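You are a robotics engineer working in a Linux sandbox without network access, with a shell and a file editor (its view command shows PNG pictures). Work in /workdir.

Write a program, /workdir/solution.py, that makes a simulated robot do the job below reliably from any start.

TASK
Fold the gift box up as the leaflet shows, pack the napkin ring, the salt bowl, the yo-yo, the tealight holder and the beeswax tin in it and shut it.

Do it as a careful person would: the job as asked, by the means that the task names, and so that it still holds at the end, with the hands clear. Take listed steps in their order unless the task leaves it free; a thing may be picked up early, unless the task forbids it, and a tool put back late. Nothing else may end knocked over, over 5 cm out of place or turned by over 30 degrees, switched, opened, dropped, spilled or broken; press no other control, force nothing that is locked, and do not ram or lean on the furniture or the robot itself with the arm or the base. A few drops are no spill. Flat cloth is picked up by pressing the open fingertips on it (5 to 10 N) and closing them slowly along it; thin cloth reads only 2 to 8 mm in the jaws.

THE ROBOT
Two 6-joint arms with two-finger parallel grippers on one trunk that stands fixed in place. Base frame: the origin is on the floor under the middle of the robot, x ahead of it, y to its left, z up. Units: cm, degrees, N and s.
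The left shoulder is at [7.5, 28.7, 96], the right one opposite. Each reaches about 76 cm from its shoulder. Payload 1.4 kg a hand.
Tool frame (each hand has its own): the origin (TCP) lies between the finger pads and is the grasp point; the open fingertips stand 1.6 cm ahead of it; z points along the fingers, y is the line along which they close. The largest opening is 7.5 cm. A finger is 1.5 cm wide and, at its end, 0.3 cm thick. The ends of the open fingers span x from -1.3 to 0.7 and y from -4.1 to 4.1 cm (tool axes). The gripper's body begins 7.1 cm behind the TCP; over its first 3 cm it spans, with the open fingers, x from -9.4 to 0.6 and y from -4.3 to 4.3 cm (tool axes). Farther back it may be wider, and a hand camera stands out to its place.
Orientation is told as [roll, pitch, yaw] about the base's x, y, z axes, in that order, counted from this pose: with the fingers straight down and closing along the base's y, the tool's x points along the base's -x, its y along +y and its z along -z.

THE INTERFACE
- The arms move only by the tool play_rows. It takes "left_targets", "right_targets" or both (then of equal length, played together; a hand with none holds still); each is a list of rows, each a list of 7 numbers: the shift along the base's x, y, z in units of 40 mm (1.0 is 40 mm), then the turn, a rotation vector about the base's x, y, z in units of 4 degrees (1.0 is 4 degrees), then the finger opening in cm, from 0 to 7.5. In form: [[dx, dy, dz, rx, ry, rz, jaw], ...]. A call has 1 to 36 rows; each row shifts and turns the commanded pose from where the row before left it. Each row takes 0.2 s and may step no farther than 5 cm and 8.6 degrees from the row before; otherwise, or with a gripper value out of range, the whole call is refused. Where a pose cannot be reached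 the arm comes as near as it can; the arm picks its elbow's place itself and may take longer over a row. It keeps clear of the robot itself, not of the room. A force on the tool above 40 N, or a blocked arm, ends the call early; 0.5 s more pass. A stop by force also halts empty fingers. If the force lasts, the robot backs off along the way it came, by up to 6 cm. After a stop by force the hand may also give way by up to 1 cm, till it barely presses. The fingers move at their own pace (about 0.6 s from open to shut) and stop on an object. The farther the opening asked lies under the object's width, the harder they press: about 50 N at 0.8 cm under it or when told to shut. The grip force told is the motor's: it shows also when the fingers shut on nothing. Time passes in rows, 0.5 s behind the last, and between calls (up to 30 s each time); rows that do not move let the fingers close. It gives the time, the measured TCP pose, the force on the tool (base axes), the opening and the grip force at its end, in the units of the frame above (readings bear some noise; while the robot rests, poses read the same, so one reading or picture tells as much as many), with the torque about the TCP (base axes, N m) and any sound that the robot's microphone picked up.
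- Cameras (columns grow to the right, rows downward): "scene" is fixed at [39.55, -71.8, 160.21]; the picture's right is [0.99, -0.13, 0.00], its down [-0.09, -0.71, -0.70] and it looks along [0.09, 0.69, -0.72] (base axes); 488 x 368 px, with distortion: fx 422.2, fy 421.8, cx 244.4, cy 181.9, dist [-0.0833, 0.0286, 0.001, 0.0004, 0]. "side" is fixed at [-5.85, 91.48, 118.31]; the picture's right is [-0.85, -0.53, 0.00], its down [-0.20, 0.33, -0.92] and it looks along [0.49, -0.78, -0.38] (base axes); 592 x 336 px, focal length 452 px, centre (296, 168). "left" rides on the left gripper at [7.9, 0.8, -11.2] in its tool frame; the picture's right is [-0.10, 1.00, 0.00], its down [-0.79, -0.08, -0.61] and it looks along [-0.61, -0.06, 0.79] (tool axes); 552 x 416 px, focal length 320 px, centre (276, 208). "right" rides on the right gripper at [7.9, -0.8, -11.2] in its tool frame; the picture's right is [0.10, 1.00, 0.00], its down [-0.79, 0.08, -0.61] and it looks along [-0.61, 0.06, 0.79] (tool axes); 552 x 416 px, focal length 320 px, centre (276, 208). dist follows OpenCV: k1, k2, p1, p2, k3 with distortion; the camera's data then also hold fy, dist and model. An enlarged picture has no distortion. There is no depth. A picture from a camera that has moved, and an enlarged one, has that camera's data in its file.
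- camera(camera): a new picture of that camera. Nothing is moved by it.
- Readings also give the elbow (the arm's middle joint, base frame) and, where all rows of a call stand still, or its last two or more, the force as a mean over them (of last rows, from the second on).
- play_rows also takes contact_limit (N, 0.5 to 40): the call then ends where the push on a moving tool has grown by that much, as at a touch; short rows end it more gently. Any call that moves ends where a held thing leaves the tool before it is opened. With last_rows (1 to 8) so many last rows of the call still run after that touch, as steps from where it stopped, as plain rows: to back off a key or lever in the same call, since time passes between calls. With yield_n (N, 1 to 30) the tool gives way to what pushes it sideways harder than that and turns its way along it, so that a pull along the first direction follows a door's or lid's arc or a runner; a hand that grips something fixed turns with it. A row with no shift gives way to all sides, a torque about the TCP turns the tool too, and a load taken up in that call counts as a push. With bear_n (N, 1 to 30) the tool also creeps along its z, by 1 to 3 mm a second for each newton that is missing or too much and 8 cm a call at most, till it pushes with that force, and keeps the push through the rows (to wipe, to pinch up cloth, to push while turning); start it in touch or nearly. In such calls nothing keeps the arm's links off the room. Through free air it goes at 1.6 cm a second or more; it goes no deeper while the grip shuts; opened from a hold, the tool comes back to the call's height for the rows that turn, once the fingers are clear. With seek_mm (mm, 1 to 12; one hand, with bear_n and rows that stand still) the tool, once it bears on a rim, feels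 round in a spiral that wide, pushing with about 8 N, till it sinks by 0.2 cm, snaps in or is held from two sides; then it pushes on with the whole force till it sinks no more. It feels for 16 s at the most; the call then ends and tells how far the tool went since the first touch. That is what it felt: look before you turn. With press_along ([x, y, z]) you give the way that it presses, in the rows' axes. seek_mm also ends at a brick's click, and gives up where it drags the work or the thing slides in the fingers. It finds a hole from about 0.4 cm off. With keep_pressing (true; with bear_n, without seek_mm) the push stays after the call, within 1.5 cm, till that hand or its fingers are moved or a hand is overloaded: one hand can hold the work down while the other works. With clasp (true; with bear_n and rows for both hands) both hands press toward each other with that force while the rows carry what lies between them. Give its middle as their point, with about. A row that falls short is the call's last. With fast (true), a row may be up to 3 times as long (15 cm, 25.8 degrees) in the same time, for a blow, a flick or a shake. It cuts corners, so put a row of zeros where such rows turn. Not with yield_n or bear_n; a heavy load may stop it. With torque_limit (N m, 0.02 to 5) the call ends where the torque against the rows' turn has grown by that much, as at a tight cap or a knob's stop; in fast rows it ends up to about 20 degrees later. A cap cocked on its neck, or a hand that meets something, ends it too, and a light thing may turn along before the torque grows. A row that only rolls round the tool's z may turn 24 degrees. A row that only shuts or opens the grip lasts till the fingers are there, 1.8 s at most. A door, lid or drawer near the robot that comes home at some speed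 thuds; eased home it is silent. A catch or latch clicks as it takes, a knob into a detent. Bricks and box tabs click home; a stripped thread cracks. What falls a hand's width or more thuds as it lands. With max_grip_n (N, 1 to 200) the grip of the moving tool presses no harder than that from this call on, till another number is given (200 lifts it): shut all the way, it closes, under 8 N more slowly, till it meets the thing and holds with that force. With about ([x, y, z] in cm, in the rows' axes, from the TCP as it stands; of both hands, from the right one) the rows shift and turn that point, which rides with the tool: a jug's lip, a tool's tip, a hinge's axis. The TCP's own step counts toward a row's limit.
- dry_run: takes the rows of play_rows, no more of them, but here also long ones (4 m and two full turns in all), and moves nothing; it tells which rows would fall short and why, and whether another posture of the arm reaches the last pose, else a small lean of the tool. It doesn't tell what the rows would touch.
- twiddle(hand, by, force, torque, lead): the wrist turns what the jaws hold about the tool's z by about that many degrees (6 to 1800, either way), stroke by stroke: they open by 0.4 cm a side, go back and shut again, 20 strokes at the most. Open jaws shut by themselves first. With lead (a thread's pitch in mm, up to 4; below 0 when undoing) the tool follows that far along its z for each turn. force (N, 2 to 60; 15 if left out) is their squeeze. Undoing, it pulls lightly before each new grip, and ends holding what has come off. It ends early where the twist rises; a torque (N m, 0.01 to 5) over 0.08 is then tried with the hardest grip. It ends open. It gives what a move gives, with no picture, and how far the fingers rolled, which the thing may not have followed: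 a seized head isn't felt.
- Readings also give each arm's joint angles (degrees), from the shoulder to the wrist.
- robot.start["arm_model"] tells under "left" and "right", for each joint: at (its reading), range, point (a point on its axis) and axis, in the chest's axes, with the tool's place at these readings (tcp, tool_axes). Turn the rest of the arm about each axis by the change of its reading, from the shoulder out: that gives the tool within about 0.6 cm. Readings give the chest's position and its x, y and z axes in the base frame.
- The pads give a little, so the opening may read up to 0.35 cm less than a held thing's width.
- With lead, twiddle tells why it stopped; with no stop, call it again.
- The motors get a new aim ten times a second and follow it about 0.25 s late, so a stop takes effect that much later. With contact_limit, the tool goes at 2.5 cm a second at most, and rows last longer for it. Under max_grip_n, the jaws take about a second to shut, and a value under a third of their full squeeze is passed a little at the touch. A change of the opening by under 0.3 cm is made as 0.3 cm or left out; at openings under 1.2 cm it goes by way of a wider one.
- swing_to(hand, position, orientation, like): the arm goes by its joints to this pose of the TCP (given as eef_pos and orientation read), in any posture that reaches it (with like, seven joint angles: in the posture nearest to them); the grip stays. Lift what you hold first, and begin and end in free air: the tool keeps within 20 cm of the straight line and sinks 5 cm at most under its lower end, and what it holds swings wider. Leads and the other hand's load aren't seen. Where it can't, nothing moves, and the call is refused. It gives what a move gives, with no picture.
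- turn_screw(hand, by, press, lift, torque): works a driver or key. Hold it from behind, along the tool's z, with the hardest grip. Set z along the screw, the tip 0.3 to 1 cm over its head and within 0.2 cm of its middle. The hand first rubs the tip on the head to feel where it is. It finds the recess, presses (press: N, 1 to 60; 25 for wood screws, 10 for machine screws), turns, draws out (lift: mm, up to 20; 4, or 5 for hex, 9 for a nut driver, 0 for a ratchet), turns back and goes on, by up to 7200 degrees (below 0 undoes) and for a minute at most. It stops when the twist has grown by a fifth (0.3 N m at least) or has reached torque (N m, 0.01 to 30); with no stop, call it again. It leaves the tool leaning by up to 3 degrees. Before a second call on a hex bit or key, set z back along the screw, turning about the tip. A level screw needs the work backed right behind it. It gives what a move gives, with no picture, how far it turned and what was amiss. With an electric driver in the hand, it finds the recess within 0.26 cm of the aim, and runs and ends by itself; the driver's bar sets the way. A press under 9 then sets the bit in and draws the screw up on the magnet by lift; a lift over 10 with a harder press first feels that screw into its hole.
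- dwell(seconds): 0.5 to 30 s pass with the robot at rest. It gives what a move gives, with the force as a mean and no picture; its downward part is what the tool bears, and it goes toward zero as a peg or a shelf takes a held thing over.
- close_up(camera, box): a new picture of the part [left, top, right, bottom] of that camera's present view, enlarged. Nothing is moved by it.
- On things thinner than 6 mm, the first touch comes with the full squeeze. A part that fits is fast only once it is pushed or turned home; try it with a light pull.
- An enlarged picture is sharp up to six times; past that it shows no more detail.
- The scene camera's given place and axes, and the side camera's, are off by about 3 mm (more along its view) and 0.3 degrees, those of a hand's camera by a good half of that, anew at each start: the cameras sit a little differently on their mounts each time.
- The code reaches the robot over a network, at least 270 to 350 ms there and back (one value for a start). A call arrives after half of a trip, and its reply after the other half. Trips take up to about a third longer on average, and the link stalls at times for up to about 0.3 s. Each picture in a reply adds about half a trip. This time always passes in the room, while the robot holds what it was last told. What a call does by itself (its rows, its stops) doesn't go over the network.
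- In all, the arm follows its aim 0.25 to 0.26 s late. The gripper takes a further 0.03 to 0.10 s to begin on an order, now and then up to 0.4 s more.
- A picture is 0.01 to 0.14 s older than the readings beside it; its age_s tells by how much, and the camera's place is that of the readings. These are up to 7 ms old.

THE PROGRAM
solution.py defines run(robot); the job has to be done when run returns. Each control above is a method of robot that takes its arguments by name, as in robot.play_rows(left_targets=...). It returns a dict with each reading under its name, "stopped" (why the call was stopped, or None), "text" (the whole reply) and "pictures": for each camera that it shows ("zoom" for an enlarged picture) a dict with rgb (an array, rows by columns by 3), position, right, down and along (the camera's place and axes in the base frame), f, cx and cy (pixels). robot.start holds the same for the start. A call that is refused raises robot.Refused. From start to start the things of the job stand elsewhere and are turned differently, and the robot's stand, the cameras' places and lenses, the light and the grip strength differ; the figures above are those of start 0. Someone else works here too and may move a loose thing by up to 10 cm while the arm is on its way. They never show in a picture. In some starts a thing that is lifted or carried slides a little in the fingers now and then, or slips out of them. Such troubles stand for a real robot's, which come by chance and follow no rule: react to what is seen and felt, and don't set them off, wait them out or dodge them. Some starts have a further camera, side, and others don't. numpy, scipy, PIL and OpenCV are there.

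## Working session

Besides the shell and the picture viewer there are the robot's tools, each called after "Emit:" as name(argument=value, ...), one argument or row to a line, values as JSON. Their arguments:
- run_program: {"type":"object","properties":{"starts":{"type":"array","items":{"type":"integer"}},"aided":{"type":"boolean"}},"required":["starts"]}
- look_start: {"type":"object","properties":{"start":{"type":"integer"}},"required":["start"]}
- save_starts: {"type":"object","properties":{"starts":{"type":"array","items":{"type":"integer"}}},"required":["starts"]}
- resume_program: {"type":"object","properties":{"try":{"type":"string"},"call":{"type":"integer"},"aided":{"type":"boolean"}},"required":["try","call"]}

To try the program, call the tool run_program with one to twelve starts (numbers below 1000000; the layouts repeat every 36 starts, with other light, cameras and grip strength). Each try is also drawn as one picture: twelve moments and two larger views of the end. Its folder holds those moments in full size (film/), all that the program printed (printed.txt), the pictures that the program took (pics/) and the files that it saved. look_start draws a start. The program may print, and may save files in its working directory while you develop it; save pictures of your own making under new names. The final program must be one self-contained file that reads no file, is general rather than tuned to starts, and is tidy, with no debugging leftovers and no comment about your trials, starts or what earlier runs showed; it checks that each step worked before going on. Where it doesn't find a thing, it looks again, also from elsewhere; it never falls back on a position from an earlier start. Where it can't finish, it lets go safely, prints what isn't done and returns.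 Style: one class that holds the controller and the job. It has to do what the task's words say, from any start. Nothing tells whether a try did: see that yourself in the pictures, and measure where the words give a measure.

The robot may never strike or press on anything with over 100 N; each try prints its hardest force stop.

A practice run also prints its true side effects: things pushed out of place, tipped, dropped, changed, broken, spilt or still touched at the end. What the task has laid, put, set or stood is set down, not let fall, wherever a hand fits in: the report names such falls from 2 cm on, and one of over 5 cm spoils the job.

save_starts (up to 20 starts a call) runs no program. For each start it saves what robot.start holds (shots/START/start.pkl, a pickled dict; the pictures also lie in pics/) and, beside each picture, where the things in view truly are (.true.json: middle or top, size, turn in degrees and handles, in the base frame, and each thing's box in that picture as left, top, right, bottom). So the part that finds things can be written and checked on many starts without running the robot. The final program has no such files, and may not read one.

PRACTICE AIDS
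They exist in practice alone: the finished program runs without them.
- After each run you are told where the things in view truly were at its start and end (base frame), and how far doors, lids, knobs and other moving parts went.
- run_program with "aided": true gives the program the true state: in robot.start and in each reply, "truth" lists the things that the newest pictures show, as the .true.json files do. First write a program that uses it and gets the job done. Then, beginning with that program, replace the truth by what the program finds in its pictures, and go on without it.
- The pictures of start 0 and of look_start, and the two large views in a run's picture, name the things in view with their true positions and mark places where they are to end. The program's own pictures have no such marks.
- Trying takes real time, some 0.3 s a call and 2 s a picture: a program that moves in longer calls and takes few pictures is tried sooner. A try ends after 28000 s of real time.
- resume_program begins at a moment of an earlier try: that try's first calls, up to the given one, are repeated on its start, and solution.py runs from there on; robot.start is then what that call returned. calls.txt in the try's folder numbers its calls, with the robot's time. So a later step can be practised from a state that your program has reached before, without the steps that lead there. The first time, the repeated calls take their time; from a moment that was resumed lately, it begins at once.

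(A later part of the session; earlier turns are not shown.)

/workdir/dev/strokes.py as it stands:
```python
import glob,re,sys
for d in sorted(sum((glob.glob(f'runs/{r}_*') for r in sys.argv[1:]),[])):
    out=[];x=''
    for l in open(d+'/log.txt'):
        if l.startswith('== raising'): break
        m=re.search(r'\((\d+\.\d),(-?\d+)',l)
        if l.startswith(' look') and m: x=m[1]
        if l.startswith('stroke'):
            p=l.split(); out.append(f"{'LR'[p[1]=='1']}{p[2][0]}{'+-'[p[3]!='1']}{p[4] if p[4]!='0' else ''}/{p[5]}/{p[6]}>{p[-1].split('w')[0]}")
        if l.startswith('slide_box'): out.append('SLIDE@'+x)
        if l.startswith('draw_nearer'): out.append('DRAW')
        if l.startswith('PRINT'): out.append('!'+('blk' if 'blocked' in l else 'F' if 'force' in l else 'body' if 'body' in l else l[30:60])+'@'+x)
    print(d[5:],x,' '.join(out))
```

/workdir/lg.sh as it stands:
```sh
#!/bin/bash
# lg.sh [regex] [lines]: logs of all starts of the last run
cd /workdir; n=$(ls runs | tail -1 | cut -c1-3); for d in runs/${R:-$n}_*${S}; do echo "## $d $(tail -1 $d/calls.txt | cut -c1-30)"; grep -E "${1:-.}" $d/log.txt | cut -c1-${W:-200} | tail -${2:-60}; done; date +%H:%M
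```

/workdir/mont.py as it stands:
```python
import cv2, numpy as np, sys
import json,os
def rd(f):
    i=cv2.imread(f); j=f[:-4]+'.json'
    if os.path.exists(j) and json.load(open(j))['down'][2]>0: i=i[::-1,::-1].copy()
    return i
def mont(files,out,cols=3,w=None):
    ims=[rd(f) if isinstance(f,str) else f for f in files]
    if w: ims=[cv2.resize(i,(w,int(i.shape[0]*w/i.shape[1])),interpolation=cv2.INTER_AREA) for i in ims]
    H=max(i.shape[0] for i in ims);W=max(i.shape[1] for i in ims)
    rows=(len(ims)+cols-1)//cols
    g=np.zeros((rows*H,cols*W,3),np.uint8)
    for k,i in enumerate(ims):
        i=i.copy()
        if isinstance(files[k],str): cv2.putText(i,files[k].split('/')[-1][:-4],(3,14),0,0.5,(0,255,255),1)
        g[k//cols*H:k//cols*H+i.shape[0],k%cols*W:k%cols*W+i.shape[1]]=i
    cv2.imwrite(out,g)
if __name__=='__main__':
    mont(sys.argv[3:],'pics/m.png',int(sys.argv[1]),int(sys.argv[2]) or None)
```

```bash
cd /workdir; W=230 ./lg.sh 'PRINT|rror|GAVE|thud| packed False|below.*False|out of reach' 12; python3 dev/strokes.py 117 | awk '{print $1, NF-2}' | tr '\n' ';'
```

```text
## runs/117_start22 703 2291.0 s camera
   > 354 left hand out of reach, approached as far as the arm can: row 12 (row 12: the arm would meet the robot's body; short by 0.4 cm and
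   > 357 left hand out of reach, approached as far as the arm can: row 1 (row 1: the arm would meet the robot's body; short by 0.3 cm and 2
## runs/117_start23 589 1879.8 s camera
## runs/117_start24 600 1921.5 s camera
## runs/117_start25 594 1855.1 s camera
## runs/117_start26 726 2369.4 s camera
PRINT Trouble in folding the right wing: stopped in row 3 (left hand): the force on the tool passed its limit at 50 N (the readings are from after the stop) ['fold_wing', 'pinch_wing'] ["self.move('left', *onto[1:], shut[0], Key(r
PRINT Trouble in shutting the lid: the lid springs open ['shut'] []
PRINT Trouble in shutting the lid: the lid springs open ['shut'] []
PRINT Trouble in shutting the lid: the lid springs open ['shut'] []
PRINT Trouble in shutting the lid: the lid springs open ['shut'] []
GAVE UP shutting the lid
## runs/117_start27 749 2294.5 s camera
   > 196 heard: thud, thud
PRINT Trouble in packing the gifts: a gift is out of reach ['pack'] []
PRINT Trouble in packing the gifts: a gift is out of reach ['pack'] []
PRINT Trouble in packing the gifts: a gift is out of reach ['pack'] []
PRINT Trouble in packing the gifts: a gift is out of reach ['pack'] []
GAVE UP packing the gifts
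## runs/117_start29 746 2400.3 s camera
PRINT Trouble in folding the front wall: stopped in row 4 (left hand): the force on the tool passed its limit at 40 N (the readings are from after the stop) ['fold_front', 'sink_tabs'] ["self.move('right', Key(R=astride(0, 5, -5),
PRINT Trouble in shutting the lid: the lid springs open ['shut'] []
PRINT Trouble in shutting the lid: the lid springs open ['shut'] []
PRINT Trouble in shutting the lid: the lid springs open ['shut'] []
PRINT Trouble in shutting the lid: the lid springs open ['shut'] []
GAVE UP shutting the lid
## runs/117_start30 767 2391.5 s camera
PRINT Trouble in shutting the lid: the lid springs open ['shut'] []
PRINT Trouble in shutting the lid: the lid springs open ['shut'] []
PRINT Trouble in shutting the lid: the lid springs open ['shut'] []
PRINT Trouble in shutting the lid: the lid springs open ['shut'] []
GAVE UP shutting the lid
## runs/117_start31 1184 2866.0 s camera
PRINT Trouble in packing the gifts: the gifts keep slipping ['pack'] []
PRINT Trouble in packing the gifts: the gifts keep slipping ['pack'] []
PRINT Trouble in packing the gifts: the gifts keep slipping ['pack'] []
PRINT Trouble in packing the gifts: the gifts keep slipping ['pack'] []
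GAVE UP packing the gifts
## runs/117_start32 653 2057.8 s camera
 below 152 salt False dip80 off9.9 lat-4.9
## runs/117_start33 634 2074.9 s camera
## runs/117_start9 633 2010.7 s camera
09:09
117_start22 22;117_start23 9;117_start24 9;117_start25 9;117_start26 10;117_start27 10;117_start29 15;117_start30 11;117_start31 9;117_start32 12;117_start33 12;117_start9 16;
```

```bash
cd /workdir; for s in 29 30 26; do echo "## $s"; awk '/== folding the back wall/{f=1} /== folding the flap/{exit} f' runs/117_start$s/log.txt | cut -c1-130; done; grep -h '^fold_wing' runs/117_*/log.txt runs/115_*/log.txt | sort -s -k2,2 | cut -c11-45 | paste - - -
```

```text
## 29
== folding the back wall call 466 t 1553 cpu 47
 look 470 r 1.00 (42.8,6.4,5) err0.3,-0.1,0.3 
 look 477 l 0.98 (37.8,-1.5,35) err0.1,-0.5,-0.2 BW=33/35 LW=2/0
 look 486 l 0.88 (37.8,-0.9,36) err0.5,-0.2,-0.2 BW=33/35 LW=92/82
fold_wing -1 1w0.2F1 140w0.2F1 82w2.5F2
== folding the left wing call 486 t 1622 cpu 49
 look 492 l 0.85 (37.8,-1.1,35) err0.2,-0.3,-0.1 BW=33/35 RW=0/0
 look 501 l 0.87 (37.1,-0.4,36) err0.1,0.5,0.8 BW=32/35 RW=84/83
 look 510 l 0.88 (37.0,-0.5,37) err0.1,0.4,0.7 BW=32/35 RW=95/95
fold_wing 1 139w3.2F1 162w1.6F1 95w7.5F2
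== folding the right wing call 510 t 1709 cpu 52
 look 516 l 0.81 (40.3,0.7,7) err0.4,-0.4,0.3 BW=32/35 FL=-5/-5
 look 525 l 0.86 (40.2,1.0,6) err0.3,-0.2,0.1 BW=33/35 FL=69/69
fold_flap 118w0.2F1 69w2.5F1
## 30
== folding the back wall call 472 t 1468 cpu 45
 look 476 r 1.00 (42.7,6.7,5) err0.3,0.4,0.5 
 look 483 l 0.93 (37.7,-1.2,36) err0.4,0.3,0.9 BW=34/35 LW=0/0
 look 492 l 0.88 (37.6,-1.2,37) err0.7,0.0,-0.2 BW=32/35 LW=95/81
fold_wing -1 -0w0.2F2 139w0.2F1 81w2.5F2
== folding the left wing call 492 t 1541 cpu 48
 look 498 l 0.95 (37.5,-1.5,36) err0.4,0.1,0.3 BW=31/35 RW=1/0
 look 507 l 0.99 (37.2,-1.0,36) err0.4,0.5,0.3 BW=30/35 RW=81/82
 look 516 l 0.99 (37.0,-1.5,39) err0.5,0.3,0.9 BW=30/35 RW=84/94
 look 525 l 1.00 (36.6,-1.4,38) err0.1,0.6,0.9 BW=29/35 RW=96/98
fold_wing 1 144w2.9F4 165w1.4F2 98w7.5F3
== folding the right wing call 525 t 1663 cpu 51
 look 531 l 0.82 (40.1,0.6,7) err0.4,0.2,0.5 BW=30/35 FL=-2/-6
 look 540 l 0.84 (40.1,0.7,6) err0.4,0.2,0.5 BW=30/35 FL=69/69
fold_flap 119w0.2F2 69w2.5F2
## 26
== folding the back wall call 415 t 1365 cpu 39
 look 420 r 1.00 (38.7,8.1,8) err0.4,-0.1,-0.1 
 look 427 l 0.99 (35.9,-1.5,35) err0.5,-0.3,-0.5 BW=31/33 LW=1/1
 look 436 l 0.94 (35.9,-0.2,37) err1.2,0.8,1.8 BW=33/33 LW=110/82
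fold_wing -1 1w0.2F1 140w0.2F1 82w2.5F3
== folding the left wing call 436 t 1441 cpu 42
 look 442 l 0.91!LW 0.97 (37.3,-0.9,36) err0.6,-0.1,-0.3 BW=31/33 RW=5/0 LW=85/82
 look 451 l 0.99 (37.1,-0.7,36) err0.5,0.0,-0.1 BW=28/33 RW=82/83
 look 460 l 0.99 (36.8,-1.2,39) err0.5,-0.0,0.1 BW=30/33 RW=84/90
   > resync left
   > 463 stopped in row 3 (left hand): the force on the tool passed its limit at 50 N (the readings are from after the stop); the 
fold_wing 1 151w1.6F2 90w7.5F1 90w5.0F1
PRINT Trouble in folding the right wing: stopped in row 3 (left hand): the force on the tool passed its limit at 50 N (the reading
   > resync left
 look 471 l 0.99 (40.3,0.4,15) err0.3,-0.1,-0.3 
 look 475 r 0.99 (39.8,0.5,15) err-0.1,0.2,-0.1 
 look 482 l 0.98 (38.4,-0.6,35) err0.8,0.0,0.4 BW=28/33 RW=91/90
 look 491 l 0.99 (37.8,-0.9,37) err0.7,0.2,0.0 BW=28/33 RW=94/94
fold_wing 1 126w3.1F1 156w1.6F2 94w7.5F2
== folding the right wing call 491 t 1639 cpu 49
 look 497 l 1.00 (40.5,0.8,7) err0.4,-0.0,-0.2 BW=30/33 FL=-6/-6
 look 506 l 0.99 (40.4,1.0,7) err0.3,0.1,0.1 BW=29/33 FL=70/70
fold_flap 119w0.2F1 70w2.5F2
-1 142w2.9F1 162w1.6F1 96w7.5F1	-1 141w2.2F2 160w1.5F1 95w7.5F2	-1 161w1.6F5 163w1.6F2 98w7.5F3
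-1 132w3.6F2 164w1.5F2 98w7.5F2	-1 1w0.2F1 140w0.2F1 82w2.5F3	-1 133w3.5F3 163w1.6F2 96w7.5F3
-1 1w0.2F1 140w0.2F1 82w2.5F2	-1 -0w0.2F2 139w0.2F1 81w2.5F2	-1 135w3.4F2 163w1.6F2 97w7.5F2
-1 133w3.5F1 163w1.6F1 97w7.5F3	-1 162w1.6F4 162w1.7F2 96w7.5F3	-1 134w2.7F2 158w1.6F2 94w7.5F1
-1 145w2.6F1 166w1.5F1 99w7.5F3	-1 139w3.2F3 165w1.5F2 98w7.5F3	-1 138w3.3F1 163w1.6F1 96w7.5F3
-1 144w2.8F1 164w1.5F1 98w7.5F2	-1 148w2.5F2 162w1.6F1 96w7.5F1	-1 141w3.0F1 163w1.6F1 97w7.5F2
-1 ?w0.9F6 ?w5.0F1 ?w5.0F1	-1 125w4.2F1 163w1.6F2 97w7.5F2	-1 142w2.9F3 163w1.6F1 97w7.5F3
-1 156w1.5F2 159w1.6F2 95w7.5F2	-1 138w3.1F2 163w1.6F1 97w7.5F2	-1 130w3.7F1 164w1.6F2 98w7.5F1
1 124w3.1F2 158w1.4F3 94w7.5F2	1 136w3.3F1 164w1.6F1 97w7.5F2	1 133w3.4F1 163w1.5F2 97w7.5F2
1 158w1.4F2 159w1.6F2 95w7.5F1	1 151w1.6F2 90w7.5F1 90w5.0F1	1 126w3.1F1 156w1.6F2 94w7.5F2
1 160w1.3F2 96w7.5F3 96w5.0F1	1 139w3.2F1 162w1.6F1 95w7.5F2	1 144w2.9F4 165w1.4F2 98w7.5F3
1 134w3.4F3 163w1.6F1 97w7.5F2	1 138w3.1F2 166w1.4F2 98w7.5F3	1 127w2.8F2 162w1.3F3 97w7.5F1
1 133w3.1F2 161w1.6F1 96w7.5F2	1 131w3.7F2 163w1.6F1 97w7.5F2	1 134w3.4F4 162w1.6F2 97w7.5F2
1 139w3.2F3 164w1.6F2 98w7.5F2	1 124w3.1F4 157w1.5F2 94w7.5F2	1 128w2.9F4 158w1.4F2 94w7.5F1
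1 141w3.1F3 162w1.6F2 96w7.5F2	1 130w2.7F1 153w1.6F2 91w7.5F1	1 163w1.5F3 163w1.6F2 94w7.5F3
1 150w1.6F2 89w7.5F3 89w5.0F1	1 140w3.2F1 162w1.6F0 96w7.5F4	1 161w1.8F1 162w1.6F1 96w7.5F1
```

```bash
cd /workdir; for s in 27 31; do echo "## $s"; awk '/== making room/{exit} 1' runs/117_start$s/log.txt | cut -c1-130; done; awk '/== folding the left back ear/{f=1} /== folding the back/{exit} f' runs/117_start31/log.txt | cut -c1-150;  awk '/== creasing the lid/{f=1} f' runs/117_start31/log.txt | head -12 | cut -c1-130; ls shots/27/pics; python3 mont.py 2 600 shots/27/pics/000_scene.png shots/31/pics/000_scene.png
```

```text
## 27
cal 22 0.8 err0.4,-0.4,-0.4 edge 32.0
== finding the blank call 79 t 186 cpu 11
gifts napk:0.6,-0.3 teal:0.6,-0.4,0 salt:0.5,-0.4 yo-y:0.6,-0.3 bees:0.5,-0.4 depth 70.5
== finding the gifts call 125 t 286 cpu 14
 below 135 napk True dip70 off0.0 lat0.0
transfer right napkin ring 0.6 0 w4.4F1 w4.4F1 w4.4F1
 below 149 teal True dip80 off0.1 lat-0.1
transfer right tealight holder 0.6 0 w5.4F1 w5.4F1 w5.4F1
 below 163 salt True dip60 off0.2 lat-0.2
transfer right salt bowl 0.6 0 w5.0F1 w5.0F4 w5.0F0
 below 177 yo-y True dip45 off0.5 lat0.1
transfer right yo-yo 0.6 0 w5.0F1 w5.0F3 w5.0F2
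 below 191 bees True dip80 off0.1 lat-0.0
   > 196 heard: thud, thud
transfer right beeswax tin 0.6 0 w4.9F2 w4.9F2 w4.9F1
## 31
cal 22 0.8 err0.1,0.1,-0.1 edge 26.5
== finding the blank call 79 t 181 cpu 10
gifts napk:0.2,0.4 teal:0.3,0.1,-0 salt:0.1,-0.2 yo-y:0.1,0.2 bees:0.2,0.1 depth 62.0
== finding the gifts call 109 t 236 cpu 13
 below 119 napk True dip80 off0.1 lat-0.1
transfer right napkin ring 0.6 0 w4.4F1 w4.4F4 w4.4F1
 below 133 teal True dip65 off0.1 lat-0.0
transfer right tealight holder 0.6 0 w5.4F1 w5.4F6 w5.4F2
 below 147 salt True dip80 off0.2 lat-0.2
transfer right salt bowl 0.6 0 w5.1F2 w5.1F2 w5.1F1
 below 161 yo-y True dip90 off0.1 lat0.1
transfer right yo-yo 0.6 0 w5.1F2 w5.1F4 w5.1F1
 below 175 bees True dip80 off0.1 lat0.0
transfer right beeswax tin 0.6 0 w4.9F2 w4.9F4 w4.9F2
== folding the left back ear call 348 t 1060 cpu 31
 look 353 r 80!IW 0.67!FW!WT!IW 0.70!FW!WT 0.83 1.00 (38.6,8.3,-0) err-0.0,0.3,0.2 
raise_front 2/1/0w0.0F4 26/8/7w0.2F16 91/41/13w6.0F5
   > 365 stopped in row 7 (right hand): the held thing left the tool; the commanded pose is now the measured one
roll_front 90/71/82w3.4F4 90/66/114w1.1F3 90/59/113w1.4F3
   > 375 heard: click, click
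sink_tabs 90/82/99w7.5F27 90/82/99w7.5F9 90/80/99w7.0F12 90/80/99w7.3F0
 look 382 r !FL!RW 0.61!FL 0.72!FL 0.69!FL 1.00 1.00 (38.9,8.0,1) err0.1,0.1,0.3 
== folding the front wall call 382 t 1184 cpu 36
 look 385 r 1.00 (39.0,7.9,1) err0.3,0.0,0.1 
 look 393 l 1.00 (38.6,7.8,8) err0.1,-0.0,-0.0 
 look 402 l 1.00 (38.6,8.3,9) err0.3,0.2,0.6 BW=33/34
fold_back 91w0.2F19 35w0.2F6 34w3.2F2
== creasing the lid call 482 t 1570 cpu 48
 look 485 r 0.98 (40.4,0.0,14) err0.0,0.1,-0.2 
transfer right napkin ring 0.6 0 w7.5F2 w0.0F1 w0.0F3
 below 505 napk True dip80 off0.5 lat-0.4
transfer right napkin ring 0.6 0 w7.5F3 w7.5F2 w5.1F1
 below 517 napk True dip80 off0.7 lat-0.6
transfer right napkin ring 0.6 0 w7.5F2 w7.5F1 w5.1F1
 below 529 napk True dip80 off0.0 lat0.0
transfer right napkin ring 0.6 0 w7.5F1 w7.5F1 w5.2F2
 below 541 napk True dip80 off0.1 lat0.0
transfer right napkin ring 0.6 0 w7.5F0 w7.5F1 w5.1F1
 below 553 napk True dip80 off0.3 lat-0.1
000_left.json
000_left.png
000_left.true.json
000_right.json
000_right.png
000_right.true.json
000_scene.json
000_scene.png
000_scene.true.json
000_side.json
000_side.png
000_side.true.json
```

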